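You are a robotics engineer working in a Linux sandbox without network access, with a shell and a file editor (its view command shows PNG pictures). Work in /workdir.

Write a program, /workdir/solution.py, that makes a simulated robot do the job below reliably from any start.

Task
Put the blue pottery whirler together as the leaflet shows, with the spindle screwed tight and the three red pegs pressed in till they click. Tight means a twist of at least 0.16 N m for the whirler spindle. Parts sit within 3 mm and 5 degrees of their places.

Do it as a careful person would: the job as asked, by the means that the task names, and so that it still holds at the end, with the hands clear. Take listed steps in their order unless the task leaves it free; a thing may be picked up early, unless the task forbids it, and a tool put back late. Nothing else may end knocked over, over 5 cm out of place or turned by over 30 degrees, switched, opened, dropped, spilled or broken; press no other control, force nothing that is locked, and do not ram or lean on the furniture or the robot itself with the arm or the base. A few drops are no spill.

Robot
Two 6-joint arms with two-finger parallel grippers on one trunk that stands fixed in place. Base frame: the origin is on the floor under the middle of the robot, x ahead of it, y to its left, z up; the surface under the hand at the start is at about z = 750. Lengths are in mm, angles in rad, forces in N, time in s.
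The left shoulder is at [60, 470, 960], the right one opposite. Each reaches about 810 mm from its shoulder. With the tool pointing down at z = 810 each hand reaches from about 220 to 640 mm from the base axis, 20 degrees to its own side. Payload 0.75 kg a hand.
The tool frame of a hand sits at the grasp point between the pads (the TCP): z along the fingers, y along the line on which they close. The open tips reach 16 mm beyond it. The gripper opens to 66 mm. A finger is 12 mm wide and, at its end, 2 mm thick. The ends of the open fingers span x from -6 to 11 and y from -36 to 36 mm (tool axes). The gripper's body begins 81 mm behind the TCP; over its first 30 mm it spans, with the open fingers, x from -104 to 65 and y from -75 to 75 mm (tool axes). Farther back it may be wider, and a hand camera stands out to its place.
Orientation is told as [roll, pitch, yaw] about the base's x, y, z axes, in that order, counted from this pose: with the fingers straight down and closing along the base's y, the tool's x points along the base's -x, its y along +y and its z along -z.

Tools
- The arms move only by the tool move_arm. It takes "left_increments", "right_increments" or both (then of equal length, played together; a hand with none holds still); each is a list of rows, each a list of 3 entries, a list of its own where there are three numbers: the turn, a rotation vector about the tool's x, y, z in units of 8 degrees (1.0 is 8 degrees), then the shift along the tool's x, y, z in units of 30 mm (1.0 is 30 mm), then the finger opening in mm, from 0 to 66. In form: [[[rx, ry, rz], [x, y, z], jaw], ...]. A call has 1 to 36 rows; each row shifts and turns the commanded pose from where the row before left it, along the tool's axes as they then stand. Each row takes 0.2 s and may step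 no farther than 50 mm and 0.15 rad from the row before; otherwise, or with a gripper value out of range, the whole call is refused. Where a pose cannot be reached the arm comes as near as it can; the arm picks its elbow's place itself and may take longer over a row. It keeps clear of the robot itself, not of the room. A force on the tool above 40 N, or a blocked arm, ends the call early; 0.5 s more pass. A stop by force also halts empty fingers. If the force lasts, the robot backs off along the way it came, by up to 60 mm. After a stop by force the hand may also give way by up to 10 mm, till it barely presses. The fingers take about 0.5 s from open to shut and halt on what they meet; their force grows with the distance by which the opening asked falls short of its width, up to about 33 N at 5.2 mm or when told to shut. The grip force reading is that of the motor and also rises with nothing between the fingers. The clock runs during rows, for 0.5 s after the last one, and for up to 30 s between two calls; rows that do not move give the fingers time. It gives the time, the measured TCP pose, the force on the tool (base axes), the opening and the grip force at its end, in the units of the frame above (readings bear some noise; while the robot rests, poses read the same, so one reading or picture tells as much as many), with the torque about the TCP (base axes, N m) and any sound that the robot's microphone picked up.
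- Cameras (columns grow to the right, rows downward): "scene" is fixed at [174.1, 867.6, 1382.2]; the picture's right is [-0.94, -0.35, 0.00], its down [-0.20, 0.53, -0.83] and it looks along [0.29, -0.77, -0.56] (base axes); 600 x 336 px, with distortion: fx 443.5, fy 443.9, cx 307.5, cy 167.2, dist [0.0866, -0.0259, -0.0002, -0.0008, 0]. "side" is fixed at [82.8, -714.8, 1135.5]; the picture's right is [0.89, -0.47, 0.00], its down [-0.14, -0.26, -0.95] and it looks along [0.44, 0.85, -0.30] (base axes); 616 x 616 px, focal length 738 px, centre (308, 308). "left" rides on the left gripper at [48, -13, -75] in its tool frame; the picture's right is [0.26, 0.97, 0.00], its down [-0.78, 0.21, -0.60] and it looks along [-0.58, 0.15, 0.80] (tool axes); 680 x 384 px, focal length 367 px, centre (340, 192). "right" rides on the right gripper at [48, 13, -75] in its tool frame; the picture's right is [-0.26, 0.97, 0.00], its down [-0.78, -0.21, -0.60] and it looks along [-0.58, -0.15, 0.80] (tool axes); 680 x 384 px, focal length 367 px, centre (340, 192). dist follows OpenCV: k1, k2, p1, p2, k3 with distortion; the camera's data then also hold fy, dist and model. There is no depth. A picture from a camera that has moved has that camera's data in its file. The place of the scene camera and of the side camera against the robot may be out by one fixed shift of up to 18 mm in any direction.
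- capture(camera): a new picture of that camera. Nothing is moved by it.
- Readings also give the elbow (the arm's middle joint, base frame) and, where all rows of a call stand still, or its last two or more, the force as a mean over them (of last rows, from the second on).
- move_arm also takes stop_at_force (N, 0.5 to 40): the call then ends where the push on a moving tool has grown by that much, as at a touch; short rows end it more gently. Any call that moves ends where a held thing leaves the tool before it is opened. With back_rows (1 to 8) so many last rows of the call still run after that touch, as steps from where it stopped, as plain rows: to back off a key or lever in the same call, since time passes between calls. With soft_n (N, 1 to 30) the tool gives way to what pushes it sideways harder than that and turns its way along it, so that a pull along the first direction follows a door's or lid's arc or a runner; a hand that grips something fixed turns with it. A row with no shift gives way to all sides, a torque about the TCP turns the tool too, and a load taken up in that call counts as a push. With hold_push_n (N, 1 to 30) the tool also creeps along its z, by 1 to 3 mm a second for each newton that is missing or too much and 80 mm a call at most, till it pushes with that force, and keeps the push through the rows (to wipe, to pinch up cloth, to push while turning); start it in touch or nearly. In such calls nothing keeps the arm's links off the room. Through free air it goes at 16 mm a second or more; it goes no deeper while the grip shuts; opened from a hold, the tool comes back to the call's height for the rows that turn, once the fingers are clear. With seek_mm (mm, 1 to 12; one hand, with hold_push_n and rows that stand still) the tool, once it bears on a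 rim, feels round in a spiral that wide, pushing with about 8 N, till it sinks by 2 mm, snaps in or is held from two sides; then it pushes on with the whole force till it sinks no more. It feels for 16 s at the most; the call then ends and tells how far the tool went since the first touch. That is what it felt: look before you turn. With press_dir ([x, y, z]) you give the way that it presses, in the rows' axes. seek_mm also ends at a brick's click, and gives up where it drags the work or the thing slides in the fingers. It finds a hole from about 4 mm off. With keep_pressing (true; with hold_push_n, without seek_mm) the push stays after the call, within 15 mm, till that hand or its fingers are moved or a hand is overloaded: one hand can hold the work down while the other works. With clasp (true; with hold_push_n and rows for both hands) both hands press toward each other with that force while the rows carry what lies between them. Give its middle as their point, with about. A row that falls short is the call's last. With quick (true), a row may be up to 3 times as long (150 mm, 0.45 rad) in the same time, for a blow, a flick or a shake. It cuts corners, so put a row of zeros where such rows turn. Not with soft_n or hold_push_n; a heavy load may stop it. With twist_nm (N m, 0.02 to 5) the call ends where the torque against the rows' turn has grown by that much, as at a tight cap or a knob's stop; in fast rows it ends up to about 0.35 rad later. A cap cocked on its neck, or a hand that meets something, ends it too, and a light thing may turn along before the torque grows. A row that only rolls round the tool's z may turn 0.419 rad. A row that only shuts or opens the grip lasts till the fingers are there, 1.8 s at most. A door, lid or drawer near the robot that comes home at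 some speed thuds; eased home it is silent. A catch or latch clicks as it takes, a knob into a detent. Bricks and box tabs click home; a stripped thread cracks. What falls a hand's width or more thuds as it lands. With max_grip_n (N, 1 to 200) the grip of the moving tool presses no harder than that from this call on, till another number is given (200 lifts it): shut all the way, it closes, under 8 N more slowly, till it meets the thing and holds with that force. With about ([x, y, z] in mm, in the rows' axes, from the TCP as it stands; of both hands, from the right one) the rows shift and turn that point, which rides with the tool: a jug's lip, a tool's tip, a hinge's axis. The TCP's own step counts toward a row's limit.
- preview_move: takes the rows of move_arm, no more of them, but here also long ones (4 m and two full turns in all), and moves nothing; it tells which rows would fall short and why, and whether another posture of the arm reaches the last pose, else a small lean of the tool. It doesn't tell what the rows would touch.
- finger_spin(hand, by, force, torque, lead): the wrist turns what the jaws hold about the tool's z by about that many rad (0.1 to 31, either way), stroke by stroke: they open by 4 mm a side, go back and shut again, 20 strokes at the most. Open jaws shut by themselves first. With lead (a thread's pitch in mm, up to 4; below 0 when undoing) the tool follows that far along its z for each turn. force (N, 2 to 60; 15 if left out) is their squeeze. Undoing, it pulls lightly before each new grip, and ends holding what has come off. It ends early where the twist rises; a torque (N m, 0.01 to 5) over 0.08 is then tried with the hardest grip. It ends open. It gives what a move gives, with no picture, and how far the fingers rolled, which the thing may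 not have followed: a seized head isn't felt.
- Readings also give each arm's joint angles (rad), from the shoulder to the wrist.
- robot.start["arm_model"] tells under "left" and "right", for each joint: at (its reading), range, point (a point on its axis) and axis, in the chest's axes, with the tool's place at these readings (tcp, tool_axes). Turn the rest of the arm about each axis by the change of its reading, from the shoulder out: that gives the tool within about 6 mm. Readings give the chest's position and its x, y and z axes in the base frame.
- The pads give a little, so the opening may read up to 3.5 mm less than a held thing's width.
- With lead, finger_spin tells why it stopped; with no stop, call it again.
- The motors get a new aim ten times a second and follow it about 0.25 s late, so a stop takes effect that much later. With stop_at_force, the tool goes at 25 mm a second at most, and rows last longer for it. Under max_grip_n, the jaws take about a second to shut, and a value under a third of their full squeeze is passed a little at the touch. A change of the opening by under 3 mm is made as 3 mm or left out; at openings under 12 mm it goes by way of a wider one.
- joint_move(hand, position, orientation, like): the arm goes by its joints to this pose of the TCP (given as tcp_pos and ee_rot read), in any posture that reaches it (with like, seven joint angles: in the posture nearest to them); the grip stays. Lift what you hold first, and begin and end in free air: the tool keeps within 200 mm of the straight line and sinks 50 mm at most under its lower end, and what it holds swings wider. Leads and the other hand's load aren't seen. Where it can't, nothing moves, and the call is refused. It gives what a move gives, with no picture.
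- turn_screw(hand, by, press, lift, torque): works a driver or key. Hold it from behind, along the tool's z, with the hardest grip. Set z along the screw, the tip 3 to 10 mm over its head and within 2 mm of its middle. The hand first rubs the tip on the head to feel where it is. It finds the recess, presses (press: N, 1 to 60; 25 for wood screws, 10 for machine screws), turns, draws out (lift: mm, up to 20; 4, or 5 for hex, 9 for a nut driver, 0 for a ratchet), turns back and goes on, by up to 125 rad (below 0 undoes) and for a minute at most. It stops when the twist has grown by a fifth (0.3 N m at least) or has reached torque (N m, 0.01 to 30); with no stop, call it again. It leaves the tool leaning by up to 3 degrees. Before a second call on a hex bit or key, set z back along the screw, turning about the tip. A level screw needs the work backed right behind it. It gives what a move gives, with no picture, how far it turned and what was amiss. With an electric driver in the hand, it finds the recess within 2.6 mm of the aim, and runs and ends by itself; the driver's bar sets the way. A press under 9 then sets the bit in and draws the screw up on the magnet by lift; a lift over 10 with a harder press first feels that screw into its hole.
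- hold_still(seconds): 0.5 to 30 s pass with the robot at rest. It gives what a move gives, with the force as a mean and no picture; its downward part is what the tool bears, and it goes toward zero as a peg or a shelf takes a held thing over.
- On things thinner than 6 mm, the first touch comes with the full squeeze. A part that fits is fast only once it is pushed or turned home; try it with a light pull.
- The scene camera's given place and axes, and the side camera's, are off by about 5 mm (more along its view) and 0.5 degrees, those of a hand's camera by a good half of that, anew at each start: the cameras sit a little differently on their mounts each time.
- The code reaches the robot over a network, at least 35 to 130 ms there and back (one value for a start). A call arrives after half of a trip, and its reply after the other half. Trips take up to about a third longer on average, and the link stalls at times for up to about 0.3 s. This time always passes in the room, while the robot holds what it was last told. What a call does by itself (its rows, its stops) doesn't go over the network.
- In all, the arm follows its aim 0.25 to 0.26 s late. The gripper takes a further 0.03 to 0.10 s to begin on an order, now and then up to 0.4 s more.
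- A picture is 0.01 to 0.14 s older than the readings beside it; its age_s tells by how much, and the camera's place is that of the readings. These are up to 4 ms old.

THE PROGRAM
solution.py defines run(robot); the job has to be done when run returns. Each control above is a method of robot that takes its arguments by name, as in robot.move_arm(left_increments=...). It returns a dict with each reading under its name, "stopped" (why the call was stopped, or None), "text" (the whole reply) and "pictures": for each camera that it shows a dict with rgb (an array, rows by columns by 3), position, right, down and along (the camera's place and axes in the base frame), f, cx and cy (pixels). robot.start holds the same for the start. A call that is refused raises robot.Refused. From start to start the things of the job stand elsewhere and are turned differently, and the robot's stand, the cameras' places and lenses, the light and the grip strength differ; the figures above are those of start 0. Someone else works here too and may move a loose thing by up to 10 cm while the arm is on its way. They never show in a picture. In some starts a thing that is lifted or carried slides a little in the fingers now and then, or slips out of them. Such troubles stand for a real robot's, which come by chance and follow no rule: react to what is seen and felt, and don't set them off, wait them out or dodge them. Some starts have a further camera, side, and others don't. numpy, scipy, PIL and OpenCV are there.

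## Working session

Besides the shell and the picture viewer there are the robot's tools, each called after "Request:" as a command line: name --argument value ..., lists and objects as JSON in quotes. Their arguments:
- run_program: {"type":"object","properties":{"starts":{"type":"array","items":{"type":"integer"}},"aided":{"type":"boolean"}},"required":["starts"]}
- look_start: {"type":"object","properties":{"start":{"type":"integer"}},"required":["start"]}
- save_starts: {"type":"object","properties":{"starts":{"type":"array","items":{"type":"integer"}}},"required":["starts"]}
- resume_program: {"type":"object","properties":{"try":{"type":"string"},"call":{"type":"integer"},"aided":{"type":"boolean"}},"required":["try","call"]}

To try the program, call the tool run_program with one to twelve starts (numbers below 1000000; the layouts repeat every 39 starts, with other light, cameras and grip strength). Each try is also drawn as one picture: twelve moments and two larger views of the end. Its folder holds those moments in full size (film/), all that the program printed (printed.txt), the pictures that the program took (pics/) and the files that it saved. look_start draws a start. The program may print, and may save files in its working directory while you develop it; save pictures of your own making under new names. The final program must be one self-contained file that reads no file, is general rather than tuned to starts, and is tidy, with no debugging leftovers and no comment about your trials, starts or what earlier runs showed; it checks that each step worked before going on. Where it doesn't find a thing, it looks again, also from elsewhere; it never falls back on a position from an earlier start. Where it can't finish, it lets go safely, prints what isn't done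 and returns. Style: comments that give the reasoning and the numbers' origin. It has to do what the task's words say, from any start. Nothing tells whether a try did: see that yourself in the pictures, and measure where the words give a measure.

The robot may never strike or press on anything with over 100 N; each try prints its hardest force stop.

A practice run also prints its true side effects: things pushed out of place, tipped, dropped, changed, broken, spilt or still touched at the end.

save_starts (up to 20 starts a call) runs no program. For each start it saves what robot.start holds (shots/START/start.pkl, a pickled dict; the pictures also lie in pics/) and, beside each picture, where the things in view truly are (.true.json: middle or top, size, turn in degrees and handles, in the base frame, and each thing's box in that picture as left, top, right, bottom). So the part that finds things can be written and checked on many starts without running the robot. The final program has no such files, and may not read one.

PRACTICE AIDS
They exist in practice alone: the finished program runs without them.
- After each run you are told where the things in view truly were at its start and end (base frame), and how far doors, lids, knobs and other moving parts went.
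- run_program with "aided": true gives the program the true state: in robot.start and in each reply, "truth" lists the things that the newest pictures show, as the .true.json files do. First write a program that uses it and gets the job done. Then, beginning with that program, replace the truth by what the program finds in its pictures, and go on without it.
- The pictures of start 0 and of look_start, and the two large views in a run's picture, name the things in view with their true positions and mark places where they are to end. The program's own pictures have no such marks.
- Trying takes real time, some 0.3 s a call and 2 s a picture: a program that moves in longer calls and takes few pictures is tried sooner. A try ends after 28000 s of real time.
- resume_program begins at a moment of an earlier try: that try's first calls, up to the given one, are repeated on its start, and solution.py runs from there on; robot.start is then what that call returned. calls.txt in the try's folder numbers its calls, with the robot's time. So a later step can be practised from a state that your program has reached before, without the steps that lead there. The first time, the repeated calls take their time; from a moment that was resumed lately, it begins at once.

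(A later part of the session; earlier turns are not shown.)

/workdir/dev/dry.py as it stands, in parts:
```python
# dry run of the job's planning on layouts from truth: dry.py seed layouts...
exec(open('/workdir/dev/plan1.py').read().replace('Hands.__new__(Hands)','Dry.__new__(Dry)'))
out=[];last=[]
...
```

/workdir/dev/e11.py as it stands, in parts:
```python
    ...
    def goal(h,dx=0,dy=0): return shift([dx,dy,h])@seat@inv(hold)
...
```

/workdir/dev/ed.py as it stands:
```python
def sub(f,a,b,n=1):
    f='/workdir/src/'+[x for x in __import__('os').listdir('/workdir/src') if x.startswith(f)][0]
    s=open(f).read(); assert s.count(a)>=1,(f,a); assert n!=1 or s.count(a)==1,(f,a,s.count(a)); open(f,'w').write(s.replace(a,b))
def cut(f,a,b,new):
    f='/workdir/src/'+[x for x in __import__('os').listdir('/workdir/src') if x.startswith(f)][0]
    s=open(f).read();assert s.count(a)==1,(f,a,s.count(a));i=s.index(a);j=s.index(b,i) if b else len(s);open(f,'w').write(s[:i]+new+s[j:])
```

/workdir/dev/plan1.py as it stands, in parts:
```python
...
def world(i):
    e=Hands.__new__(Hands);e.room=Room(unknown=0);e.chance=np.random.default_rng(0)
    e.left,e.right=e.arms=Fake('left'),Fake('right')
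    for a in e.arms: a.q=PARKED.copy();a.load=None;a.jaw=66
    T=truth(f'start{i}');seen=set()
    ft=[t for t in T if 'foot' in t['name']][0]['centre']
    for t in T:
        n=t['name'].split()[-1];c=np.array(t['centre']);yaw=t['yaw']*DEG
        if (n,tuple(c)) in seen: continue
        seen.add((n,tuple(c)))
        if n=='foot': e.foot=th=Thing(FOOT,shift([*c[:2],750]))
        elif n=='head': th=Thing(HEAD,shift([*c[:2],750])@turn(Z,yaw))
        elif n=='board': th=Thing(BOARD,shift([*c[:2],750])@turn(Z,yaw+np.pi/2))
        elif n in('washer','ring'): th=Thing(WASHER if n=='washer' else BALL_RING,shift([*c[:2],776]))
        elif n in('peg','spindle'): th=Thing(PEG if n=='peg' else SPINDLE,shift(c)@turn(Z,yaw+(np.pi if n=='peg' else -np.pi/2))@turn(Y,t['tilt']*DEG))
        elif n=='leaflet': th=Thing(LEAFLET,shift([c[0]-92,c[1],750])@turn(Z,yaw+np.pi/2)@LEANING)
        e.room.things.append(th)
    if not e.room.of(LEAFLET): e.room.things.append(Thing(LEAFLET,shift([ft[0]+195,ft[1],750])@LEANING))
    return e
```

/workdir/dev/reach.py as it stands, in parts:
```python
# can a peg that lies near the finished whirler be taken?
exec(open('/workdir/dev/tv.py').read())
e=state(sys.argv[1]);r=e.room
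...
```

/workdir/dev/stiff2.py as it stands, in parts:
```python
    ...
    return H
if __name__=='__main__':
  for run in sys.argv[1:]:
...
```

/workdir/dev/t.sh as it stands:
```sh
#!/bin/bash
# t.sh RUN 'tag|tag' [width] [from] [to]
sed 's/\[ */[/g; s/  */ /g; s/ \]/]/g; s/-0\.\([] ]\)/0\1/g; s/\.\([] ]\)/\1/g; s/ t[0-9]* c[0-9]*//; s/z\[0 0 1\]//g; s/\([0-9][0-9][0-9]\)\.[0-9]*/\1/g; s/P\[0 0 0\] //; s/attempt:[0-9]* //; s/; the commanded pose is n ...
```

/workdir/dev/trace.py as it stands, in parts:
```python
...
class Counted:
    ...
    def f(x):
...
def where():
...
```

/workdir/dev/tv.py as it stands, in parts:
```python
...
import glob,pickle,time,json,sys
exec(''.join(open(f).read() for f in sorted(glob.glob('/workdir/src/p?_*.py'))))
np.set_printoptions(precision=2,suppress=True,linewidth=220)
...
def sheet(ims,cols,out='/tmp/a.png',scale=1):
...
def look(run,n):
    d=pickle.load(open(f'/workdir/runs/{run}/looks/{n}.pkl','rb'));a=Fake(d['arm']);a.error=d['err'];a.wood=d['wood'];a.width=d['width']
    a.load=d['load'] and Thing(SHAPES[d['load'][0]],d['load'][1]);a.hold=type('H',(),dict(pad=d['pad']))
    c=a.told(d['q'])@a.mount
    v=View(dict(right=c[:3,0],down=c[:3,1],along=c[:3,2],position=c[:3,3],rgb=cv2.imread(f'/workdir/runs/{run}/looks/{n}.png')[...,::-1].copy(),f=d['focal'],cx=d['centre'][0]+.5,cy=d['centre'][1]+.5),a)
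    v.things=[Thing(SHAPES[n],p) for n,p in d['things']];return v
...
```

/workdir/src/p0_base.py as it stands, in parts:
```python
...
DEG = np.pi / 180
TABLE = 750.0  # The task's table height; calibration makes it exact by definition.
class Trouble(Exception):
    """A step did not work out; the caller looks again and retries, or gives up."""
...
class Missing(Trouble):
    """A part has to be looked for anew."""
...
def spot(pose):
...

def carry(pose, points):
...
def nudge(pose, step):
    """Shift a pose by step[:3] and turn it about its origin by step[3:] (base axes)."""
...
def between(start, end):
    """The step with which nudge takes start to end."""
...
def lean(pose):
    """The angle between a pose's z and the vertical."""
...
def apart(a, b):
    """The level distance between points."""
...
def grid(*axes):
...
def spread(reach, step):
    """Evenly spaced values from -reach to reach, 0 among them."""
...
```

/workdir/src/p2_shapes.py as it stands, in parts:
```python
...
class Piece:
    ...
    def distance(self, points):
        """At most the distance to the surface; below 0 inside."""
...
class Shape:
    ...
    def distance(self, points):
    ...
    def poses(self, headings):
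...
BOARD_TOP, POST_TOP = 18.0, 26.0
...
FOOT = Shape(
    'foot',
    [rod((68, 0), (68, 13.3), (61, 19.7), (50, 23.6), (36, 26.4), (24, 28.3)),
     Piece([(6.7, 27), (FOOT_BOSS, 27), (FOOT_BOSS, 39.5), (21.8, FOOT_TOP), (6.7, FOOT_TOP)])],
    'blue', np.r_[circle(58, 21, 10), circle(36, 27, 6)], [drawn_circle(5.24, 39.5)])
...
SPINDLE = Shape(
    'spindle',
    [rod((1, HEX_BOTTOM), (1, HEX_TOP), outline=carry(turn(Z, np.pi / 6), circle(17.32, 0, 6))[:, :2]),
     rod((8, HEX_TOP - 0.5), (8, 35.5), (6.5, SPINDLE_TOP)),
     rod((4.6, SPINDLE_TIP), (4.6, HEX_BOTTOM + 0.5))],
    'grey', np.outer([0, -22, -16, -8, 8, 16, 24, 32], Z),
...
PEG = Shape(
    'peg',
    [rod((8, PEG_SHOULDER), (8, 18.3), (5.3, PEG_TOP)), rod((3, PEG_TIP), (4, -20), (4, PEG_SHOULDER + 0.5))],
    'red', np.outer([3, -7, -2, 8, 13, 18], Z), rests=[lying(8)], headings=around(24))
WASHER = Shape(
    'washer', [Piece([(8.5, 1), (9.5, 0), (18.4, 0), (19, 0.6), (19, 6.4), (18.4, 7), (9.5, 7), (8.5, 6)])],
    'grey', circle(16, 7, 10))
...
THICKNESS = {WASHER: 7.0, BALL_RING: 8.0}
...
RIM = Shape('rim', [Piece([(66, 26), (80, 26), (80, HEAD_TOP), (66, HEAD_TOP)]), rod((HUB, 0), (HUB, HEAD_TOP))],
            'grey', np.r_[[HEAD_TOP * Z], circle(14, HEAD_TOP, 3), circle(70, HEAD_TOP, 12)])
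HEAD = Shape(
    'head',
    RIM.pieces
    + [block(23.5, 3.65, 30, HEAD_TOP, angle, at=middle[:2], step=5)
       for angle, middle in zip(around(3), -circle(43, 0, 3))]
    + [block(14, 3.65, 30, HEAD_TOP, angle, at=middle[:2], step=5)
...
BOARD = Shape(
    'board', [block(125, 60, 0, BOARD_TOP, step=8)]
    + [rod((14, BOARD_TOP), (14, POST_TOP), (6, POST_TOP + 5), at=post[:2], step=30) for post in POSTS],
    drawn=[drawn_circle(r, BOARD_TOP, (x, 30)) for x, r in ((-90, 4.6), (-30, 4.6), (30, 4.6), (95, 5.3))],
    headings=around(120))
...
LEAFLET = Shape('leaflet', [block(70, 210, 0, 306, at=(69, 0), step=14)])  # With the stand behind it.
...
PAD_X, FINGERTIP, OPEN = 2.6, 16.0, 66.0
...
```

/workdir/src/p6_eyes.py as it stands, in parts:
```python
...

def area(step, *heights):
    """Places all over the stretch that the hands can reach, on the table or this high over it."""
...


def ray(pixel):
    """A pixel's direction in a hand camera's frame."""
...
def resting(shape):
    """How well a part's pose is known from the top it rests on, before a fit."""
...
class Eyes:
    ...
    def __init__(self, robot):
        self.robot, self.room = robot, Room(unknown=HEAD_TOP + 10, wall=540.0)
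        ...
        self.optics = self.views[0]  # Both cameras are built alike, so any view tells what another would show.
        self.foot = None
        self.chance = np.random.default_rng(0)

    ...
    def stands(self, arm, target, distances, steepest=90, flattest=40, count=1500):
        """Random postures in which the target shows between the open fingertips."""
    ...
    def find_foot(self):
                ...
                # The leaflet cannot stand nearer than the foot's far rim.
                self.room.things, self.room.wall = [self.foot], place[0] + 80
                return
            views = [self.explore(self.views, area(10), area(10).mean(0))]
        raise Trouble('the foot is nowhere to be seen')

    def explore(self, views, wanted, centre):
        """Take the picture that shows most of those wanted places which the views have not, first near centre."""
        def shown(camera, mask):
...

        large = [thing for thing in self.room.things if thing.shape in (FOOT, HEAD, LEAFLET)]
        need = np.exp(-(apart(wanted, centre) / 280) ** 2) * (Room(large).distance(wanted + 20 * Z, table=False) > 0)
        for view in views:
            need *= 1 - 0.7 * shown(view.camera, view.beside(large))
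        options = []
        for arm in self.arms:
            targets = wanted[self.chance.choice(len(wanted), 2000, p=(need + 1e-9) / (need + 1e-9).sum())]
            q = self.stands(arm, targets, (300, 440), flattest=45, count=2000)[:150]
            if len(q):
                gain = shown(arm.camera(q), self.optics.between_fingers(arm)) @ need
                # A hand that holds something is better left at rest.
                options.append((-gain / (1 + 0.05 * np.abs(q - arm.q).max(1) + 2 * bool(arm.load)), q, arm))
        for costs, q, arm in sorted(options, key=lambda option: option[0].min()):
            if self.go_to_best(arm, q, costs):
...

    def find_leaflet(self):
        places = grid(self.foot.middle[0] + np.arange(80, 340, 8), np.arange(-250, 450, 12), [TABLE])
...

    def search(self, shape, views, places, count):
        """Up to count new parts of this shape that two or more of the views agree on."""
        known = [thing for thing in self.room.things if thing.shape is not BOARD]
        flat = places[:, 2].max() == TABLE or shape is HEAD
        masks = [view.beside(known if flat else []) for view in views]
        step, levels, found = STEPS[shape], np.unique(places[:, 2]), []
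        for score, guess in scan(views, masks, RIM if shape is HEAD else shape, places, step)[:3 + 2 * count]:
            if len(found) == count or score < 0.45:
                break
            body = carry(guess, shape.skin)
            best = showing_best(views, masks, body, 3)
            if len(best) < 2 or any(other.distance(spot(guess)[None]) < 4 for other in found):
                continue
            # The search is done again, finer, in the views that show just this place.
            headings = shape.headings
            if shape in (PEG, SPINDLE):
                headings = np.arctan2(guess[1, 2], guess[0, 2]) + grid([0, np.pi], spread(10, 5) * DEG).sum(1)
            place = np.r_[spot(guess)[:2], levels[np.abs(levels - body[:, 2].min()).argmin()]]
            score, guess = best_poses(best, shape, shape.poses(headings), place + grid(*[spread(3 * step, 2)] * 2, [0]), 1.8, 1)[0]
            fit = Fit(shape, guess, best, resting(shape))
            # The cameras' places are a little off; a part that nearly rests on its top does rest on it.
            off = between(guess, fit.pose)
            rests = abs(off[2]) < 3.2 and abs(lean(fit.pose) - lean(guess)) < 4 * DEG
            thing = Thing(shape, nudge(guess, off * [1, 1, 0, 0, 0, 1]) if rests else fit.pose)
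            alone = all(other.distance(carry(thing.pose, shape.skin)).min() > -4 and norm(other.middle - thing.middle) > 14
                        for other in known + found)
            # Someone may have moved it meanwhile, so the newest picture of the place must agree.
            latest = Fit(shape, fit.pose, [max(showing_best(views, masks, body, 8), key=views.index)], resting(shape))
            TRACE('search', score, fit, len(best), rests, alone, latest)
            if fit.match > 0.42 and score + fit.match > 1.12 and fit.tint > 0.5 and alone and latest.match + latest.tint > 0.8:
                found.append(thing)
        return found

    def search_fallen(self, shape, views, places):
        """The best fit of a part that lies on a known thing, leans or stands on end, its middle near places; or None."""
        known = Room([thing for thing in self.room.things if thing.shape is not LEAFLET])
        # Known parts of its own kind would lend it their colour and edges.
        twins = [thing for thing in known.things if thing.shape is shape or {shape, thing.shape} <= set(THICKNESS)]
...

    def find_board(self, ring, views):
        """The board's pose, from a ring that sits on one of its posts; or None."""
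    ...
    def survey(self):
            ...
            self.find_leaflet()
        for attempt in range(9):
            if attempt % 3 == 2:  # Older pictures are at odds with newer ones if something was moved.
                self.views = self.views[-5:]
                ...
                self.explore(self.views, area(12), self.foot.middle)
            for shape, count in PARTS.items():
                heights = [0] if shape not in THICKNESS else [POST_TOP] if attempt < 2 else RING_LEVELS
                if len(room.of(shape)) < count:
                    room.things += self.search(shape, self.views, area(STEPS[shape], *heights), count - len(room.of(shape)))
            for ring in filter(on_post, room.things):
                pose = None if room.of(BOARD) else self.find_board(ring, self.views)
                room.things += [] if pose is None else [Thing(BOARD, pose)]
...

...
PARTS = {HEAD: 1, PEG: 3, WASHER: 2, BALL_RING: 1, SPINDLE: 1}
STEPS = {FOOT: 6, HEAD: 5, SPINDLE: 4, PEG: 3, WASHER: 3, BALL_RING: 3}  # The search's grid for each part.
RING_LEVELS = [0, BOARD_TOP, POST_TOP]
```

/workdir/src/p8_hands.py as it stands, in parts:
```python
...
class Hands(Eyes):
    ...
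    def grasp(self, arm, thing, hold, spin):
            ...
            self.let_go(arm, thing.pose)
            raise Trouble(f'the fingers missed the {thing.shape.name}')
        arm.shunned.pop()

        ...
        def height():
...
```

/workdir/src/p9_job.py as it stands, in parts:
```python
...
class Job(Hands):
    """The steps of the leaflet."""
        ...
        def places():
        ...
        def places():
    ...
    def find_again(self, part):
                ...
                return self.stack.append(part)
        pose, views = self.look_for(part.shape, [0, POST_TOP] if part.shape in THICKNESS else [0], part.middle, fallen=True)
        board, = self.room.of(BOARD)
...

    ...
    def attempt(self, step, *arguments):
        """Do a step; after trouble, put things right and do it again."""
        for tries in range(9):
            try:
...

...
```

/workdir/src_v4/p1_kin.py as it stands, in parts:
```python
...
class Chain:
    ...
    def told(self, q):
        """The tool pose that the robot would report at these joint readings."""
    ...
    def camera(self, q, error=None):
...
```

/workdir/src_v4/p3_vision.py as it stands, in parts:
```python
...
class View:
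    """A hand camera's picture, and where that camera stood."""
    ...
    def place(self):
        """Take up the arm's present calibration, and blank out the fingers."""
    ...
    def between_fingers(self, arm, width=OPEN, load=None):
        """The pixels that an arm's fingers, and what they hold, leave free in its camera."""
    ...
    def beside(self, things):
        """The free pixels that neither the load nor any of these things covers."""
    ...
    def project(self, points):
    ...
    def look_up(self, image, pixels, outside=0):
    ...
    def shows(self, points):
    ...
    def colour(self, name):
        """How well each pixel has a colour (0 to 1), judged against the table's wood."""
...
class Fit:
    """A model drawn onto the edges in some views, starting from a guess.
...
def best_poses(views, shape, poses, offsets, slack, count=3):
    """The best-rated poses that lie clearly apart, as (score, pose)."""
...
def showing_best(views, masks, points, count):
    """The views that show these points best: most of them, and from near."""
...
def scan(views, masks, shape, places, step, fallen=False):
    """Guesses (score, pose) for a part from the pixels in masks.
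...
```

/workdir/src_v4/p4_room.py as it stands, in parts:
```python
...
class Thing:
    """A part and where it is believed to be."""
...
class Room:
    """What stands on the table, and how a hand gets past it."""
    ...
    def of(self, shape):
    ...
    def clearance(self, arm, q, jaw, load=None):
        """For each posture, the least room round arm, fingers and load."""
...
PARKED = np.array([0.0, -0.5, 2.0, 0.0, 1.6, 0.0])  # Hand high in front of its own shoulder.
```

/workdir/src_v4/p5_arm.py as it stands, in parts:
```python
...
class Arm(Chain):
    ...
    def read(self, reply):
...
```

```bash
cd /workdir; dev/t.sh 032_start0 'search' 190 | grep -E "spindle \[3[0-3]" | head; cat > /tmp/v.py <<'EOF'
exec(open('/workdir/dev/tv.py').read())
import os
run='032_start0';ns=sorted(int(f[:-4]) for f in os.listdir(f'/workdir/runs/{run}/looks') if f.endswith('pkl'))
p=np.array([[313,-170,763.]]);ims=[]
for n in ns:
    v=look(run,n)
    if v.shows(p)[0] and n>30:
        u=v.project(p)[0].astype(int);im=cv2.copyMakeBorder(v.rgb[...,::-1],80,80,80,80,0)[u[1]:u[1]+160,u[0]:u[0]+160]
        g=cv2.copyMakeBorder(np.uint8(v.colour('grey')*255),80,80,80,80,0)[u[1]:u[1]+160,u[0]:u[0]+160]
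        im=np.vstack([im,np.dstack([g]*3)]).copy();cv2.putText(im,f'{n} {v.arm.name[0]} {norm(v.eye-p[0]):.0f}',(2,12),0,.45,(0,255,0));ims.append(im)
print(len(ims));sheet(ims[:16],8)
EOF
python3 /tmp/v.py
```

```text
2
```

View /tmp/a.png

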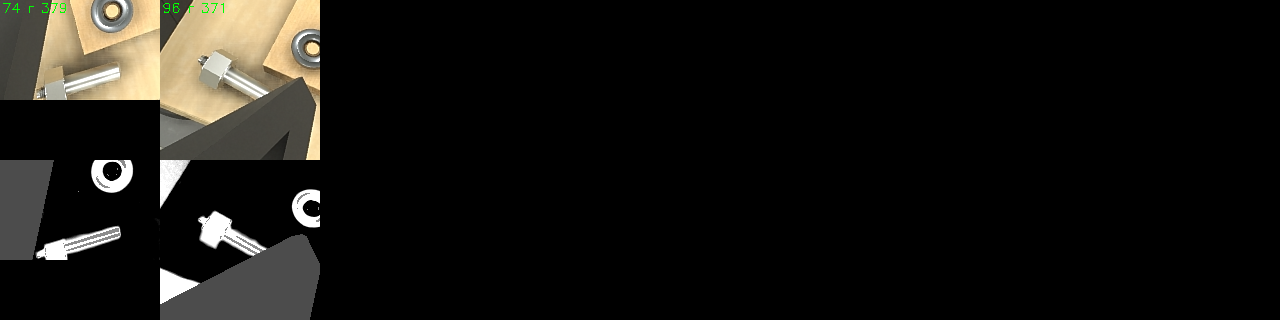

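```bash
cd /workdir; cat > /tmp/v.py <<'EOF'
exec(open('/workdir/dev/tv.py').read())
import os
run='032_start0';ns=sorted(int(f[:-4]) for f in os.listdir(f'/workdir/runs/{run}/looks') if f.endswith('pkl'))
for n in ns:
    v=look(run,n);d=v.camera[:3,:3]@ray((340,125));t=v.eye+d*(750-v.eye[2])/d[2]
    print(n,v.arm.name,v.eye.round(),t[:2].round(),v.shows(np.array([[313,-170,763.]]))[0])
EOF
python3 /tmp/v.py
```

```text
3 right [362.  33. 942.] [474. 135.] False
6 right [314.  78. 947.] [479. 111.] False
8 right [529. -67. 900.] [443. 136.] False
10 right [347.  77. 979.] [472. 117.] False
12 right [ 338. -146.  949.] [470. 148.] False
14 right [362.  23. 946.] [467. 120.] False
16 right [ 509. -160. 1032.] [452. 136.] False
18 right [522.  27. 955.] [448. 121.] False
21 left [351.  90. 960.] [470. 117.] False
23 left [354. 120. 963.] [470. 107.] False
26 left [540. 357. 929.] [448.  62.] True
28 left [423. 244. 952.] [468.  89.] False
30 left [461.  20. 979.] [465. 118.] False
32 left [348. 240. 913.] [482.  80.] False
34 left [307.  41. 909.] [488. 120.] False
36 left [396.  15. 950.] [466. 118.] False
38 left [ 442.  242. 1135.] [414. 257.] False
40 left [ 421.   42. 1157.] [520.  58.] False
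42 left [ 482.  157. 1133.] [486. 162.] False
44 left [ 480.  266. 1141.] [497. 259.] False
46 left [ 536.  414. 1058.] [460. 175.] False
48 left [ 405.  391. 1113.] [527. 265.] False
51 right [ 426.  -27. 1136.] [551. -43.] False
53 right [ 274.  114. 1080.] [501. 259.] False
56 left [ 264.  224. 1138.] [311. 214.] False
58 left [ 375.  323. 1120.] [478. 170.] False
61 left [ 498.  290. 1182.] [556. 287.] False
63 left [ 534.  334. 1167.] [575. 270.] False
65 left [ 603.  243. 1186.] [633. 262.] False
68 right [ 355.   35. 1117.] [463.  33.] False
71 left [ 416.  210. 1130.] [519. 117.] False
74 right [ 375. -103. 1131.] [475.  31.] True
77 left [ 201.  240. 1060.] [290. 262.] False
79 left [ 405.  304. 1160.] [453. 297.] False
81 left [ 338.  306. 1122.] [533. 294.] False
83 left [ 475.  265. 1143.] [475. 257.] False
85 left [ 485.  369. 1151.] [490. 364.] False
88 right [ 328.  134. 1053.] [522. 264.] False
91 left [ 371.   78. 1120.] [449.  49.] False
93 left [ 425.  232. 1180.] [462. 189.] False
96 right [ 404. -259. 1112.] [461. -78.] True
99 left [ 353.  395. 1090.] [455. 370.] False
101 left [ 414.  252. 1171.] [515. 260.] False
```

```bash
cd /workdir; cat > dev/cover.py <<'EOF'
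# coverage of the survey's looks, from poses alone: cover.py variant layouts...
exec(open('/workdir/dev/plan1.py').read().replace('Hands.__new__(Hands)','Dry.__new__(Dry)'))
class Dry(Job):
    def travel(s,arm,goal): arm.q=goal.copy();arm.other.q=PARKED.copy()
    def look(s,arm):
        c=arm.told(arm.q)@arm.mount
        v=View(dict(right=c[:3,0],down=c[:3,1],along=c[:3,2],position=c[:3,3],rgb=np.zeros((384,680,3),np.uint8),f=367.4,cx=340,cy=192),arm);s.views.append(v);return v
if __name__=='__main__':
  res=[];rel=[]
  for i in map(int,sys.argv[1:]):
    e=world(i);e.left.other,e.right.other=e.right,e.left;parts=[t for t in e.room.things if t.shape in PARTS];large=e.room.of(FOOT)+e.room.of(LEAFLET)
    e.room.things=list(large);e.room.unknown=50;e.views=[];e.optics=e.look(e.left);e.views=[]
    rel+=[t.middle-e.foot.middle for t in parts]
    for a in e.arms:
        for k in range(8):
            q=e.stands(a,e.foot.middle,(215,330),60,28);a.q=q[0];e.look(a)
    def good(t):
        b=carry(t.pose,t.shape.skin)
        return sum(v.look_up(v.beside(large),v.project(b)).mean()>.85 and norm(v.eye-t.middle)<480 for v in e.views)
    n=0
    while min(map(good,parts))<2 and n<24: e.explore(e.views,*e.survey_area(n//3));n+=1
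    res.append(n);print(i,n,''.join(v.arm.name[0] for v in e.views[16:]),flush=True)
  rel=np.array(rel);print(np.mean(res),max(res),rel.min(0),rel.max(0))
EOF
cat > /tmp/old.py <<'EOF'
exec(open('/workdir/dev/cover.py').read().replace("if __name__","Dry.survey_area=lambda s,n:(area(12),s.foot.middle)\nif __name__"))
EOF
export OMP_NUM_THREADS=1; (timeout 500 python3 /tmp/old.py $(seq 0 19) > /tmp/d1 2>&1 &); timeout 500 python3 /tmp/old.py $(seq 20 38) > /tmp/d2 2>&1; sleep 8; cat /tmp/d1 /tmp/d2 | tr '\n' ';'
```

```text
0 24 lrlllllllrrlrlrlllllllrr;1 3 lrr;2 24 lrlllllllrrlrlrlllllllrr;3 15 rlrlllllllrrlrr;4 11 lrrlllllllr;5 3 llr;6 24 rlrlllllllllllrlllrlllrl;7 2 lr;8 2 lr;9 4 lrlr;10 2 lr;11 2 lr;12 3 lrr;13 3 lrr;14 5 lrlll;15 6 lrlllr;16 2 lr;17 24 lrlllllllrrlrlrlllllllrr;20 5 lrlll;21 6 rllrlr;22 2 lr;23 10 lrlllllllr;24 24 lrlllllllrrlrlrlllllllrr;25 5 lrlll;26 5 lrrll;27 24 llrlllllllllrrlllllllrll;28 6 lrlllr;29 5 rlrll;30 8 lrllllrr;31 11 lrlllllllrr;32 7 lrrlrlr;33 10 lrlllllllr;34 5 llllr;35 5 lrlll;36 24 llrlllllllllrrlllllllrll;37 11 lrlllllllrr;38 0 ;9.105263157894736 24 [-183. -316.  -13.] [201. 233.   9.];
```

```bash
cd /workdir; cat > /tmp/e.py <<'EOF'
exec(open('/workdir/dev/ed.py').read())
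sub('p6',"""        need = np.exp(-(apart(wanted, centre) / 280) ** 2) * (Room(large).distance(wanted + 20 * Z, table=False) > 0)
""","""        need = (Room(large).distance(wanted + 20 * Z, table=False) > 0) / (1 + (apart(wanted, centre) / 400) ** 2)
        need *= np.where((np.abs(wanted - self.work_area)[:, :2] < WORK_AREA).all(1), 1, 0.03)
""")
sub('p6',"""        self.foot = None
""","""        self.foot, self.work_area = None, area(10).mean(0)
""")
sub('p6',"""                self.room.things, self.room.wall = [self.foot], place[0] + 80
""","""                self.room.things, self.room.wall, self.work_area = [self.foot], place[0] + 80, place - 40 * Y
""")
sub('p6',"""views = [self.explore(self.views, area(10), area(10).mean(0))]""","""views = [self.explore(self.views, area(10), self.work_area)]""")
sub('p6',"""def area(step, *heights):""","""WORK_AREA = 220, 300  # The parts are laid out up to this far in x and y from a point just right of the foot.


def area(step, *heights):""")
cut('p6',"""        for attempt in range(9):
            if attempt % 3 == 2:""","""            for shape, count in PARTS.items():""","""        for attempt in range(10):
            for _ in range(3):
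                self.explore(self.views, area(12), self.work_area)
            # Older pictures are at odds with newer ones if something was moved.
            views = self.views[-9:] if attempt % 3 == 2 else self.views
""")
sub('p6',"self.search(shape, self.views, area(STEPS[shape], *heights), count - len(room.of(shape)))","self.search(shape, views, area(STEPS[shape], *heights), count - len(room.of(shape)))")
sub('p6',"self.find_board(ring, self.views)","self.find_board(ring, views)")
EOF
python3 /tmp/e.py; sed -i 's/e.explore(e.views,\*e.survey_area(n\/\/3))/e.explore(e.views,area(12),e.work_area)/; s/e.room.things=list(large);/e.room.things=list(large);e.work_area=e.foot.middle-40*Y;/' dev/cover.py
export OMP_NUM_THREADS=1; (timeout 500 python3 dev/cover.py $(seq 0 19) > /tmp/d1 2>&1 &); timeout 500 python3 dev/cover.py $(seq 20 38) > /tmp/d2 2>&1; sleep 15; cat /tmp/d1 /tmp/d2 | tr '\n' ';'
```

```text
0 24 lrllllrllrrlllllrrlllllr;1 3 llr;2 10 lrllllrllr;3 5 rlllr;4 16 rlrlllllllllrlrr;5 2 lr;6 3 rlr;7 2 lr;8 3 rrl;9 4 rllr;10 1 r;11 2 lr;12 3 rlr;13 24 llllllllllllllllllllllll;14 3 rlr;15 5 llrll;16 2 lr;17 24 lrllllrllrrlllllrrlllllr;20 2 lr;21 3 rlr;22 6 lrllll;23 2 lr;24 24 lrllllrllrrlllllrrlllllr;25 2 lr;26 3 llr;27 5 llrll;28 3 llr;29 5 rlllr;30 16 rlllrlllrlllllrr;31 2 lr;32 6 lrlrlr;33 24 lrllllrllrrlllllrrlllllr;34 6 llrlll;35 2 lr;36 18 llrlllllllllllllll;37 2 lr;38 0 ;6.894736842105263 24 [-183. -316.  -13.] [201. 233.   9.];
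```

```bash
cd /workdir; cat > /tmp/e.py <<'EOF'
exec(open('/workdir/dev/ed.py').read())
sub('p6',"""            q = self.stands(arm, targets, (300, 440), flattest=45, count=2000)[:150]
""","""            q = self.stands(arm, targets, (300, 440), flattest=45, count=2000)[:400]
            q = q[self.room.clearance(arm, q, OPEN, arm.load) > 20][:150] if len(q) else q
""")
EOF
python3 /tmp/e.py; export OMP_NUM_THREADS=1; (timeout 500 python3 dev/cover.py 0 4 13 > /tmp/d1 2>&1 &); timeout 500 python3 dev/cover.py 30 33 36 > /tmp/d2 2>&1; sleep 15; cat /tmp/d1 /tmp/d2 | tr '\n' ';'
cat > /tmp/v.py <<'EOF'
exec(open('/workdir/dev/cover.py').read().split("if __name__")[0])
e=world(0);e.room.things=e.room.of(FOOT)+e.room.of(LEAFLET);e.room.unknown=50
for p in ([313,-170,760],[300,-100,760],[350,-170,760],[400,-170,760]):
  for a in e.arms:
    q=e.stands(a,np.array(p,float),(300,440),flattest=45,count=4000);c=e.room.clearance(a,q,OPEN) if len(q) else np.zeros(0);print(p,a.name,len(q),(c>20).sum(),(c==-1).sum())
EOF
python3 /tmp/v.py
```

```text
0 24 lrllllrllrrlllllrrlllllr;4 16 rlrlllllllllrlrr;13 24 llllllllllllllllllllllll;21.333333333333332 24 [-179. -302.  -13.] [181. 199.   9.];18 17 lrllllrllrrlllllr;19 8 rrllllll;8.05 24 [-180. -318.  -13.] [181. 235.   9.];30 16 rlllrlllrlllllrr;33 24 lrllllrllrrlllllrrlllllr;36 18 llrlllllllllllllll;19.333333333333332 24 [-179. -316.  -13.] [201. 228.   9.];[313, -170, 760] left 556 549 7
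[313, -170, 760] right 2446 2412 32
[300, -100, 760] left 914 911 3
[300, -100, 760] right 2192 2183 6
[350, -170, 760] left 481 472 6
[350, -170, 760] right 2382 2357 23
[400, -170, 760] left 399 393 4
[400, -170, 760] right 2266 2252 13
```

```bash
cd /workdir; cat > /tmp/v.py <<'EOF'
src=open('/workdir/dev/cover.py').read().split("if __name__")[0];exec(src)
import inspect
code=''.join(open(f).read() for f in sorted(glob.glob('/workdir/src/p?_*.py')))
i=code.index('    def explore(');j=code.index('    def find_leaflet')
exec('class E2(Dry):\n'+code[i:j].replace("        options = []\n","        options = [];self.need=need\n").replace("        for costs, q, arm in sorted(","        print([(o[2].name,o[0].min().round(1)) for o in options],need.sum().round())\n        for costs, q, arm in sorted("))
e=world(13);e.__class__=E2;e.left.other,e.right.other=e.right,e.left;large=e.room.of(FOOT)+e.room.of(LEAFLET)
e.room.things=list(large);e.work_area=e.foot.middle-40*Y;e.room.unknown=50;e.views=[];e.optics=e.look(e.left);e.views=[]
ims=[]
for n in range(8):
    v=e.explore(e.views,area(12),e.work_area);print(v.arm.name,v.eye.round());ims.append(cv2.resize(np.uint8(255*e.need.reshape(47,-1)[::-1,::-1]**.5),None,fx=3.5,fy=3.5,interpolation=0))
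sheet(ims,4)
EOF
python3 /tmp/v.py
```

```text
[('left', np.float64(-598.6)), ('right', np.float64(-585.3))] 1369.0
left [ 391.  246. 1139.]
[('left', np.float64(-424.6)), ('right', np.float64(-427.2))] 980.0
right [ 424. -198. 1076.]
[('left', np.float64(-300.7)), ('right', np.float64(-276.2))] 739.0
left [ 528.  277. 1134.]
[('left', np.float64(-234.1)), ('right', np.float64(-247.3))] 560.0
right [ 287. -133. 1085.]
[('left', np.float64(-190.9)), ('right', np.float64(-160.5))] 406.0
left [ 306.  135. 1084.]
[('left', np.float64(-148.7)), ('right', np.float64(-136.7))] 346.0
left [ 373.  359. 1090.]
[('left', np.float64(-120.9)), ('right', np.float64(-111.8))] 295.0
left [ 365.  130. 1104.]
[('left', np.float64(-100.5)), ('right', np.float64(-106.8))] 246.0
right [ 470. -110. 1044.]
```

View /tmp/a.png

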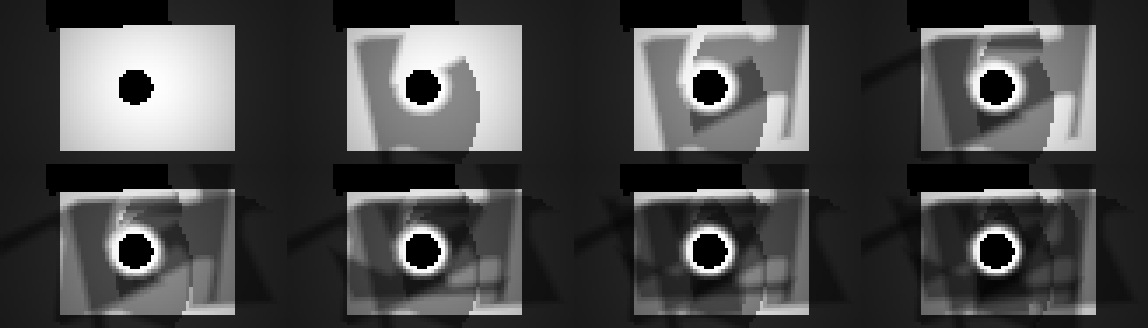

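```bash
cd /workdir; cat > /tmp/e.py <<'EOF'
exec(open('/workdir/dev/ed.py').read())
sub('p6',"""            q = self.stands(arm, targets, (300, 440), flattest=45, count=2000)[:400]
            q = q[self.room.clearance(arm, q, OPEN, arm.load) > 20][:150] if len(q) else q
""","""            q = self.stands(arm, targets, (300, 440), flattest=45, count=2000)[:150]
""")
sub('p6',"""            need *= 1 - 0.7 * shown(view.camera, view.beside(large))
""","""            bare = view.look_up(view.beside(large), view.project(wanted + 10 * Z))
            need *= 1 - (0.2 + 0.55 * bare) * shown(view.camera, view.free)
""")
EOF
python3 /tmp/e.py; export OMP_NUM_THREADS=1; (timeout 500 python3 dev/cover.py $(seq 0 19) > /tmp/d1 2>&1 &); timeout 500 python3 dev/cover.py $(seq 20 38) > /tmp/d2 2>&1; sleep 15; cat /tmp/d1 /tmp/d2 | tr '\n' ';'
```

```text
0 5 rlrll;1 3 rlr;2 3 rlr;3 5 rlrlr;4 4 rlrr;5 1 r;6 3 rlr;7 1 r;8 4 lrll;9 3 rlr;10 1 r;11 1 r;12 3 rlr;13 5 rlllr;14 3 rlr;15 5 rlrll;16 1 r;17 3 rlr;18 3 rlr;19 3 rrr;3.0 5 [-180. -318.  -13.] [181. 235.   9.];20 1 r;21 8 rlrlrrlr;22 3 rlr;23 3 rlr;24 5 rlrll;25 3 rlr;26 3 rlr;27 5 rlrll;28 3 rlr;29 3 rlr;30 7 rlrlrlr;31 3 rlr;32 3 rlr;33 3 rlr;34 3 rrl;35 1 r;36 11 rlrlllrllll;37 3 rlr;38 0 ;3.736842105263158 11 [-183. -316.  -13.] [201. 233.   9.];
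```

```bash
cd /workdir; cat > /tmp/e.py <<'EOF'
exec(open('/workdir/dev/ed.py').read())
cut('p6','    def search(self','    def search_fallen','''    def search(self, shape, views, places, count):
        """Up to count new parts of this shape that two or more of the views agree on."""
        known = [thing for thing in self.room.things if thing.shape is not BOARD]
        flat = places[:, 2].max() == TABLE or shape is HEAD
        masks = [view.beside(known if flat else []) for view in views]
        step, levels, candidates = STEPS[shape], np.unique(places[:, 2]), []
        for score, guess in scan(views, masks, RIM if shape is HEAD else shape, places, step)[:2 + 2 * count * len(levels)]:
            body = carry(guess, shape.skin)
            best = showing_best(views, masks, body, 3)
            if score < 0.45 or len(best) < 2 or any(norm(spot(other.pose) - spot(guess)) < 6 for _, other in candidates):
                continue
            # The search is done again, finer, in the views that show just this place.
            headings = shape.headings
            if shape in (PEG, SPINDLE):
                headings = np.arctan2(guess[1, 2], guess[0, 2]) + grid([0, np.pi], spread(10, 5) * DEG).sum(1)
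            place = np.r_[spot(guess)[:2], levels[np.abs(levels - body[:, 2].min()).argmin()]]
            score, guess = best_poses(best, shape, shape.poses(headings), place + grid(*[spread(3 * step, 2)] * 2, [0]), 1.8, 1)[0]
            fit = Fit(shape, guess, best, resting(shape))
            # The cameras' places are a little off; a part that nearly rests on its top does rest on it.
            off = between(guess, fit.pose)
            rests = abs(off[2]) < 3.2 and abs(lean(fit.pose) - lean(guess)) < 4 * DEG
            thing = Thing(shape, nudge(guess, off * [1, 1, 0, 0, 0, 1]) if rests else fit.pose)
            # Someone may have moved it meanwhile, so the newest picture of the place must agree.
            latest = Fit(shape, fit.pose, [max(showing_best(views, masks, body, 8), key=views.index)], resting(shape))
            TRACE('search', score, fit, len(best), rests, latest)
            if fit.match > 0.42 and score + fit.match > 1.12 and fit.tint > 0.5 and latest.match + latest.tint > 0.8:
                candidates.append((score + fit.match, thing))
        found = []
        # A part also fits fairly well a little farther along the line of sight, so the best fits go first.
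        for _, thing in sorted(candidates, key=lambda candidate: -candidate[0]):
            if all(other.distance(carry(thing.pose, shape.skin)).min() > -4 and norm(other.middle - thing.middle) > 14
                   and (other.shape is not shape or shape not in THICKNESS or apart(other.middle, thing.middle) > 30)
                   for other in known + found):
                found.append(thing)
        return found[:count]

''')
sub('p9',"[0, POST_TOP] if part.shape in THICKNESS else [0]","RING_LEVELS if part.shape in THICKNESS else [0]")
sub('p8',"raise Trouble(f'the fingers missed the {thing.shape.name}')","raise Missing(thing, 'is not between the fingers')")
sub('p9',"for tries in range(9):","for tries in range(12):")
EOF
python3 /tmp/e.py; cat > /tmp/v.py <<'EOF'
exec(open('/workdir/dev/tv.py').read())
import os
run='032_start3';ns=sorted(int(f[:-4]) for f in os.listdir(f'/workdir/runs/{run}/looks') if f.endswith('pkl'))
def TRACE(tag,*a): print('  ',tag,*[f'{spot(x.pose)} m{x.match:.2f} v{x.visible:.2f} t{x.tint:.2f}' if isinstance(x,Fit) else np.round(x,2) for x in a])
for end in (321,330,340,350,374,383):
    V=[look(run,n) for n in ns if n<=end][-2:]
    e=Job.__new__(Job);e.room=Room([t for t in V[-1].things]);p=area(3,*RING_LEVELS)
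    print(end,[v.eye.round() for v in V]);print([spot(t.pose) for t in e.search(WASHER,V,p[apart(p,np.array([300,-140,0]))<125],1)])
EOF
python3 /tmp/v.py
```

```text
321 [array([  42.,  -78., 1070.]), array([ 295.,  -58., 1173.])]Traceback (most recent call last):
    return bound(*args, **kwds)
numpy._core._exceptions._UFuncOutputCastingError: Cannot cast ufunc 'multiply' output from dtype('float64') to dtype('bool') with casting rule 'same_kind'

During handling of the above exception, another exception occurred:

Traceback (most recent call last):
  File "/tmp/v.py", line 8, in <module>
    print(end,[v.eye.round() for v in V]);print([spot(t.pose) for t in e.search(WASHER,V,p[apart(p,np.array([300,-140,0]))<125],1)])
                                                                       ~~~~~~~~^^^^^^^^^^^^^^^^^^^^^^^^^^^^^^^^^^^^^^^^^^^^^^^^^^^
  File "<string>", line 1273, in search
  File "/tmp/v.py", line 4, in TRACE
    def TRACE(tag,*a): print('  ',tag,*[f'{spot(x.pose)} m{x.match:.2f} v{x.visible:.2f} t{x.tint:.2f}' if isinstance(x,Fit) else np.round(x,2) for x in a])
                                                                                                                                  ~~~~~~~~^^^^^
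numpy._core._exceptions._UFuncOutputCastingError: Cannot cast ufunc 'multiply' output from dtype('float64') to dtype('bool') with casting rule 'same_kind'
```

```bash
cd /workdir; sed -i 's/else np.round(x,2) for/else np.round(x*1.,2) for/' /tmp/v.py; python3 /tmp/v.py
```

```text
321 [array([  42.,  -78., 1070.]), array([ 295.,  -58., 1173.])]
   search 0.95 [ 302.58 -145.58  767.3 ] m0.83 v1.00 t0.99 2.0 1.0 [ 302.72 -145.71  767.29] m0.77 v1.00 t0.98
   search 0.77 [ 302.23 -144.45  775.66] m0.69 v1.00 t0.74 2.0 1.0 [ 302.86 -143.81  775.57] m0.76 v1.00 t0.98
   search 0.68 [ 303.87 -149.1   750.33] m0.59 v1.00 t0.70 2.0 1.0 [ 303.75 -148.87  750.37] m0.68 v1.00 t0.98
   search 0.78 [ 302.48 -144.26  775.58] m0.66 v1.00 t0.72 2.0 1.0 [ 302.83 -143.93  775.49] m0.73 v1.00 t0.98
   search 0.62 [ 315.66 -148.6   750.65] m0.53 v1.00 t0.69 2.0 1.0 [ 314.57 -151.59  750.68] m0.49 v1.00 t0.31
   search 0.95 [ 302.58 -145.58  767.3 ] m0.83 v1.00 t0.99 2.0 1.0 [ 302.72 -145.71  767.29] m0.77 v1.00 t0.98
   search 0.78 [ 302.48 -144.26  775.58] m0.66 v1.00 t0.72 2.0 1.0 [ 302.83 -143.93  775.49] m0.73 v1.00 t0.98
[array([ 302.58, -145.58,  768.  ])]
330 [array([ 315.,  -41., 1182.]), array([ 166.,   27., 1110.])]
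   search 0.95 [ 302.58 -145.58  767.49] m0.89 v1.00 t0.99 2.0 1.0 [ 302.48 -145.59  767.43] m0.79 v1.00 t0.98
   search 0.85 [ 302.36 -143.84  775.74] m0.62 v1.00 t0.77 2.0 1.0 [ 299.52 -141.19  775.61] m0.76 v1.00 t0.96
   search 0.69 [ 302.59 -149.76  750.15] m0.62 v1.00 t0.78 2.0 1.0 [ 299.43 -149.75  750.16] m0.41 v1.00 t0.33
   search 0.7 [ 302.59 -149.76  750.15] m0.62 v1.00 t0.78 2.0 1.0 [ 299.43 -149.75  750.16] m0.41 v1.00 t0.33
   search 0.95 [ 302.58 -145.58  767.49] m0.89 v1.00 t0.99 2.0 1.0 [ 302.48 -145.59  767.43] m0.79 v1.00 t0.98
[array([ 302.58, -145.58,  768.  ])]
340 [array([ 327., -401., 1030.]), array([ 218.,  121., 1057.])]
   search 0.92 [ 302.93 -145.93  767.77] m0.87 v1.00 t0.98 2.0 1.0 [ 302.42 -145.94  767.75] m0.85 v1.00 t0.98
   search 0.63 [ 303.42 -154.68  776.36] m0.64 v1.00 t0.57 2.0 1.0 [ 302.32 -155.11  776.36] m0.59 v1.00 t0.28
   search 0.62 [ 300.11 -138.63  775.92] m0.62 v1.00 t0.58 2.0 1.0 [ 300.24 -138.72  775.77] m0.82 v1.00 t0.96
   search 0.62 [ 307.03 -162.29  749.95] m0.63 v1.00 t0.56 2.0 1.0 [ 307.65 -162.41  750.01] m0.77 v1.00 t0.98
   search 0.91 [ 302.93 -145.93  767.78] m0.87 v1.00 t0.98 2.0 1.0 [ 302.42 -145.94  767.75] m0.85 v1.00 t0.98
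   search 0.56 [ 302.11 -128.43  750.41] m0.48 v1.00 t0.60 2.0 1.0 [ 305.28 -129.86  750.39] m0.30 v1.00 t0.21
[array([ 302.93, -145.93,  768.  ])]
350 [array([ 130.,  -83., 1146.]), array([ 194.,   34., 1120.])]
   search 0.95 [ 302.41 -145.04  767.94] m0.84 v1.00 t0.99 2.0 1.0 [ 302.68 -145.36  767.87] m0.81 v1.00 t0.97
   search 0.91 [ 299.91 -142.36  775.5 ] m0.69 v1.00 t0.92 2.0 1.0 [ 300.62 -141.19  775.39] m0.84 v1.00 t0.94
   search 0.84 [ 308.37 -153.91  750.12] m0.57 v1.00 t0.84 2.0 1.0 [ 308.33 -153.77  750.22] m0.67 v1.00 t0.98
   search 0.95 [ 302.41 -145.04  767.94] m0.84 v1.00 t0.99 2.0 1.0 [ 302.68 -145.36  767.87] m0.81 v1.00 t0.97
   search 0.81 [ 308.36 -153.91  750.11] m0.56 v1.00 t0.84 2.0 1.0 [ 308.38 -153.71  750.21] m0.65 v1.00 t0.98
[array([ 302.41, -145.04,  768.  ])]
374 [array([ 272., -304., 1164.]), array([ 293., -261., 1137.])]
   search 0.95 [ 306.92 -148.36  767.84] m0.82 v1.00 t0.94 2.0 1.0 [ 306.77 -148.43  767.78] m0.76 v1.00 t0.98
   search 0.94 [ 306.47 -150.93  775.82] m0.62 v1.00 t0.94 2.0 1.0 [ 306.56 -150.75  775.74] m0.61 v1.00 t0.98
   search 0.91 [ 308.23 -141.58  750.14] m0.84 v1.00 t0.97 2.0 1.0 [ 307.54 -142.27  750.12] m0.81 v1.00 t0.98
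   search 0.95 [ 306.92 -148.36  767.84] m0.82 v1.00 t0.94 2.0 1.0 [ 306.77 -148.43  767.78] m0.76 v1.00 t0.98
[array([ 306.92, -148.36,  768.  ])]
383 [array([ 147.,  -14., 1052.]), array([ 211.,   65., 1039.])]
   search 0.94 [ 305.18 -147.53  767.9 ] m0.86 v1.00 t0.99 2.0 1.0 [ 305.4  -147.65  767.9 ] m0.89 v1.00 t0.98
   search 0.88 [ 302.17 -141.83  775.59] m0.65 v1.00 t0.88 2.0 1.0 [ 302.84 -141.73  775.41] m0.86 v1.00 t0.98
   search 0.84 [ 314.91 -157.28  750.04] m0.56 v1.00 t0.87 2.0 1.0 [ 316.2  -157.45  750.05] m0.55 v1.00 t0.68
   search 0.83 [ 314.71 -157.47  750.07] m0.53 v1.00 t0.88 2.0 1.0 [ 316.21 -157.41  750.08] m0.58 v1.00 t0.68
[array([ 305.18, -147.53,  768.  ])]
```

```bash
cd /workdir; cat > /tmp/e.py <<'EOF'
exec(open('/workdir/dev/ed.py').read())
sub('p6',"""                gain = shown(arm.camera(q), self.optics.between_fingers(arm)) @ need
""","""                cameras = arm.camera(q)
                gain = shown(cameras, self.optics.between_fingers(arm)) @ need
                for view in views[-3:]:  # Only views from different sides tell a part's height.
                    gain *= 1 - 0.4 * np.exp(-(norm(spot(cameras) - view.eye, axis=1) / 130) ** 2)
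""")
EOF
python3 /tmp/e.py; for r in 47 2; do n=$(dev/t.sh 032_start$r trouble | grep beside | head -1 | cut -d' ' -f1 | tr -d '#'); dev/t.sh 032_start$r 'load|group|hover|dip|inserted|press|trouble' 170 $((n-24)) $n; done
```

```text
#448 load <peg [-0.56 0.01 16.3] z[0.67 -0.01 -0.74]> P[-1.89 -0.13 17.14]z[0.66 0 -0.75] [peg [588 180 935] z[-0.05 0.26 0.96] m0.94 v0.46 t0.98]
#454 hover [0.62 0.83 0.91 0.39 -0.19 -0.33]
#455 load <peg [-1.89 -0.13 17.14] z[0.66 0 -0.75]> P[-1.88 -0.13 17.14]z[0.66 0 -0.75] [peg [512 139 897] z[0.01 0.01 1] m0.94 v0.46 t0.98]
#455 group [0.44 0.27 0.56 -0.19 -0.2 0.15] 0.71 0.43
#461 hover [-0.58 0.24 -0.15 0.29 0.17 -0.28]
#462 dip [-1.72 1.43 1.05] [0 0] [0.1 0.6 2.2] 14.20
#463 dip [-0.19 0.98 -0.25] [0 0] [0.6 0.3 5.5] 14.20
#464 dip [0.58 1.26 -0.79] [0 0] [-2.8 1.6 5.8] 14.20
#465 dip [-0.2 2.14 -0.89] [-0.86 0.63] [1.3 -1.1 6.1] 14.20
#466 dip [0.85 -0.11 -1.14] [0.5 -1.13] [0.3 2.3 6.5] 14.20
#467 dip [-0.06 2.06 -1.58] [0.15 1.4] [10.3 -5.5 4] 14.20
#468 dip [-0.35 1.47 -1.65] [-0.93 -1.28] [-6.1 5.2 6.4] 14.20
#469 dip [0.43 0.5 -1.59] [1.6 0.71] [5.3 -1.1 9.7] 14.20
#470 dip [-0.74 2.16 -1.66] [-1.91 0.2] [1.6 -0.5 8] 14.20
#470 inserted 10.80 [-0.74 2.16 -1.66]
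#471 press 6 [0.56 0.17 8.65 -0.45 0.35 0.23] [-5.5 2.7 11.1] 14.20 False
#472 press 9 [-0.74 0.64 9.2 0.06 -0.55 0.07] [9.8 -3.5 7.1] 14.20 False
#472 trouble the peg stands beside its hole press_in:2139 press:2113
#434 load <peg [0.12 0 16.49] z[0.72 0 -0.69]> P[-0.52 0.08 16.24]z[0.73 0.01 -0.69] [peg [339 80.15 961] z[-0.1 0.46 0.88] m0.95 v0.52 t0.98]
#439 hover [0.21 -0.44 0.3 0.39 -0.62 -0.14]
#440 load <peg [-0.52 0.08 16.24] z[0.73 0.01 -0.69]> P[-0.52 0.08 16.24]z[0.73 0.01 -0.69] [peg [485 160 899] z[0.02 0.01 1] m0.95 v0.52 t0.98]
#440 group [-0.68 0.2 -0.48 0.05 -0.03 0.71] 0.76 0.13
#445 hover [0.17 0.04 0.25 0.4 -0.74 -0.29]
#446 dip [-0.79 0.46 2.91] [0 0] [-1.3 0.8 1.6] 14.40
#447 dip [-3.07 2.85 -0.55] [-0.86 0.63] [-3.9 5.5 1.4] 14.40
#448 dip [-2.82 3.38 -1.24] [0 0] [-7.5 9.7 3.4] 14.40
#449 dip [-2.72 3.38 -1.44] [0 0] [-3.9 4.4 4.9] 14.40
#450 dip [-1.58 1.39 -0.84] [0.43 -0.98] [-7.4 9.8 1.9] 14.40
#451 dip [-1.76 5.34 -1.91] [0.13 1.23] [-2 0.6 2.2] 14.40
#452 dip [-0.6 4.54 -2.48] [0 0] [0.3 -2.6 4.6] 14.40
#453 dip [-1.75 5.27 -2.65] [-0.63 -0.86] [0.4 0.2 5.6] 14.40
#454 dip [0.93 5.8 -3.01] [1.13 0.5] [-9.2 8.4 3.5] 14.40
#455 dip [-3.32 8.61 -2.97] [-1.4 0.15] [-1.3 4 1] 14.40
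#455 inserted 10.80 [-3.32 8.61 -2.97]
#456 press 6 [1.4 1.76 7.58 0.22 -0.07 0.45] [6.2 -8.9 6.6] 14.40 False
#457 press 9 [1.33 1.78 7.37 -0.19 -0.39 0.58] [5.7 -5.6 8.7] 14.40 False
#457 trouble the peg stands beside its hole press_in:2139 press:2113
```

```bash
cd /workdir; dev/t.sh 032_start48 'trouble' 170;  for n in $(dev/t.sh 032_start48 trouble | cut -d' ' -f1 | tr -d '#'); do dev/t.sh 032_start48 'load|group|hover|dip|inserted|press|trouble|before|in boss|gripped|lifted|whirler' 190 $((n-14)) $((n+3)); done
```

```text
#79 trouble the spindle does not lie in the fingers as it should mount_spindle:2097 stand_spindle:2015 insert:1827 see_load:1616
#417 trouble the peg is not where it was press_in:2146
#65 whirler <foot [399 53.05 750] > [foot [399 50.29 750]  m0.85 v0.84 t0.95]
#68 before <spindle [367 -111 763] z[-0.98 -0.16 -0.14]> [spindle [366 -110 762] z[-0.98 -0.15 -0.16] m0.81 v0.76 t0.82]
#76 gripped 31.50 [-1.53 -1.86 -2.6] [0.4 1.6 1.3]
#77 lifted 31.30 [0.4 2.2 -6.8] [-3.98 14.67 -0.35 -9.25 0.24 3.82]
#79 whirler <foot [399 50.29 750] > [foot [399 50.49 749]  m0.87 v0.90 t0.98]
#79 load <spindle [23.27 0 2.14] z[0.87 0 -0.5]> P[13.62 0.67 1.22]z[0.68 0.01 -0.73] [spindle [364 -55.97 969] z[-0.4 -0.32 0.86] m0.43 v0.87 t0.88]
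#79 trouble the spindle does not lie in the fingers as it should mount_spindle:2097 stand_spindle:2015 insert:1827 see_load:1616
#403 press 6 [-1.33 -0.78 1.87 -1 0.03 0.03] [2.8 2.2 4.4] 14.50 False
#404 press 9 [-0.27 -0.99 0.11 -0.2 0.04 0.11] [-0.6 0.7 11.3] 14.50 False
#405 press 12 [0.03 -0.49 -0.1 -0.07 0.01 0.18] [-6.3 -5.8 14.4] 14.50 False
#406 press 15 [0.32 -0.2 -0.39 0.05 0.01 -0.15] [5.9 5.1 17.9] 14.50 False
#407 press 18 [0.33 -0.3 -0.29 -0.04 -0.08 -0.13] [-6 -3.5 19.7] 14.50 False
#408 press 21 [0.33 -0.3 -0.38 -0.14 -0.17 -0.06] [-3.1 -2.7 21.8] 14.50 False
#409 press 24 [0.44 -0.29 -0.48 -0.12 -0.23 0.13] [-4.4 -2.4 27] 14.50 False
#410 press 27 [-0.07 -1.71 -7.08 -0.76 -0.06 -0.14] [1.8 1.6 26.6] 15.00 False
#412 load <peg [-1.02 -0.07 16.81] z[0.84 0 -0.54]> P[5.2 0.05 13]z[0.83 0.02 -0.56] [peg [457 59.34 881] z[0.02 -0.03 1] m0.67 v0.71 t0.98]
#417 whirler <head [399 51.37 829] > [head [399 50.66 829]  m0.78 v0.94 t0.85]
#417 in boss [-0.13 0.19 7.1] [peg [454 61.25 886] z[0.02 -0.03 1] m0.42 v0.90 t0.04]
#417 trouble the peg is not where it was press_in:2146
```

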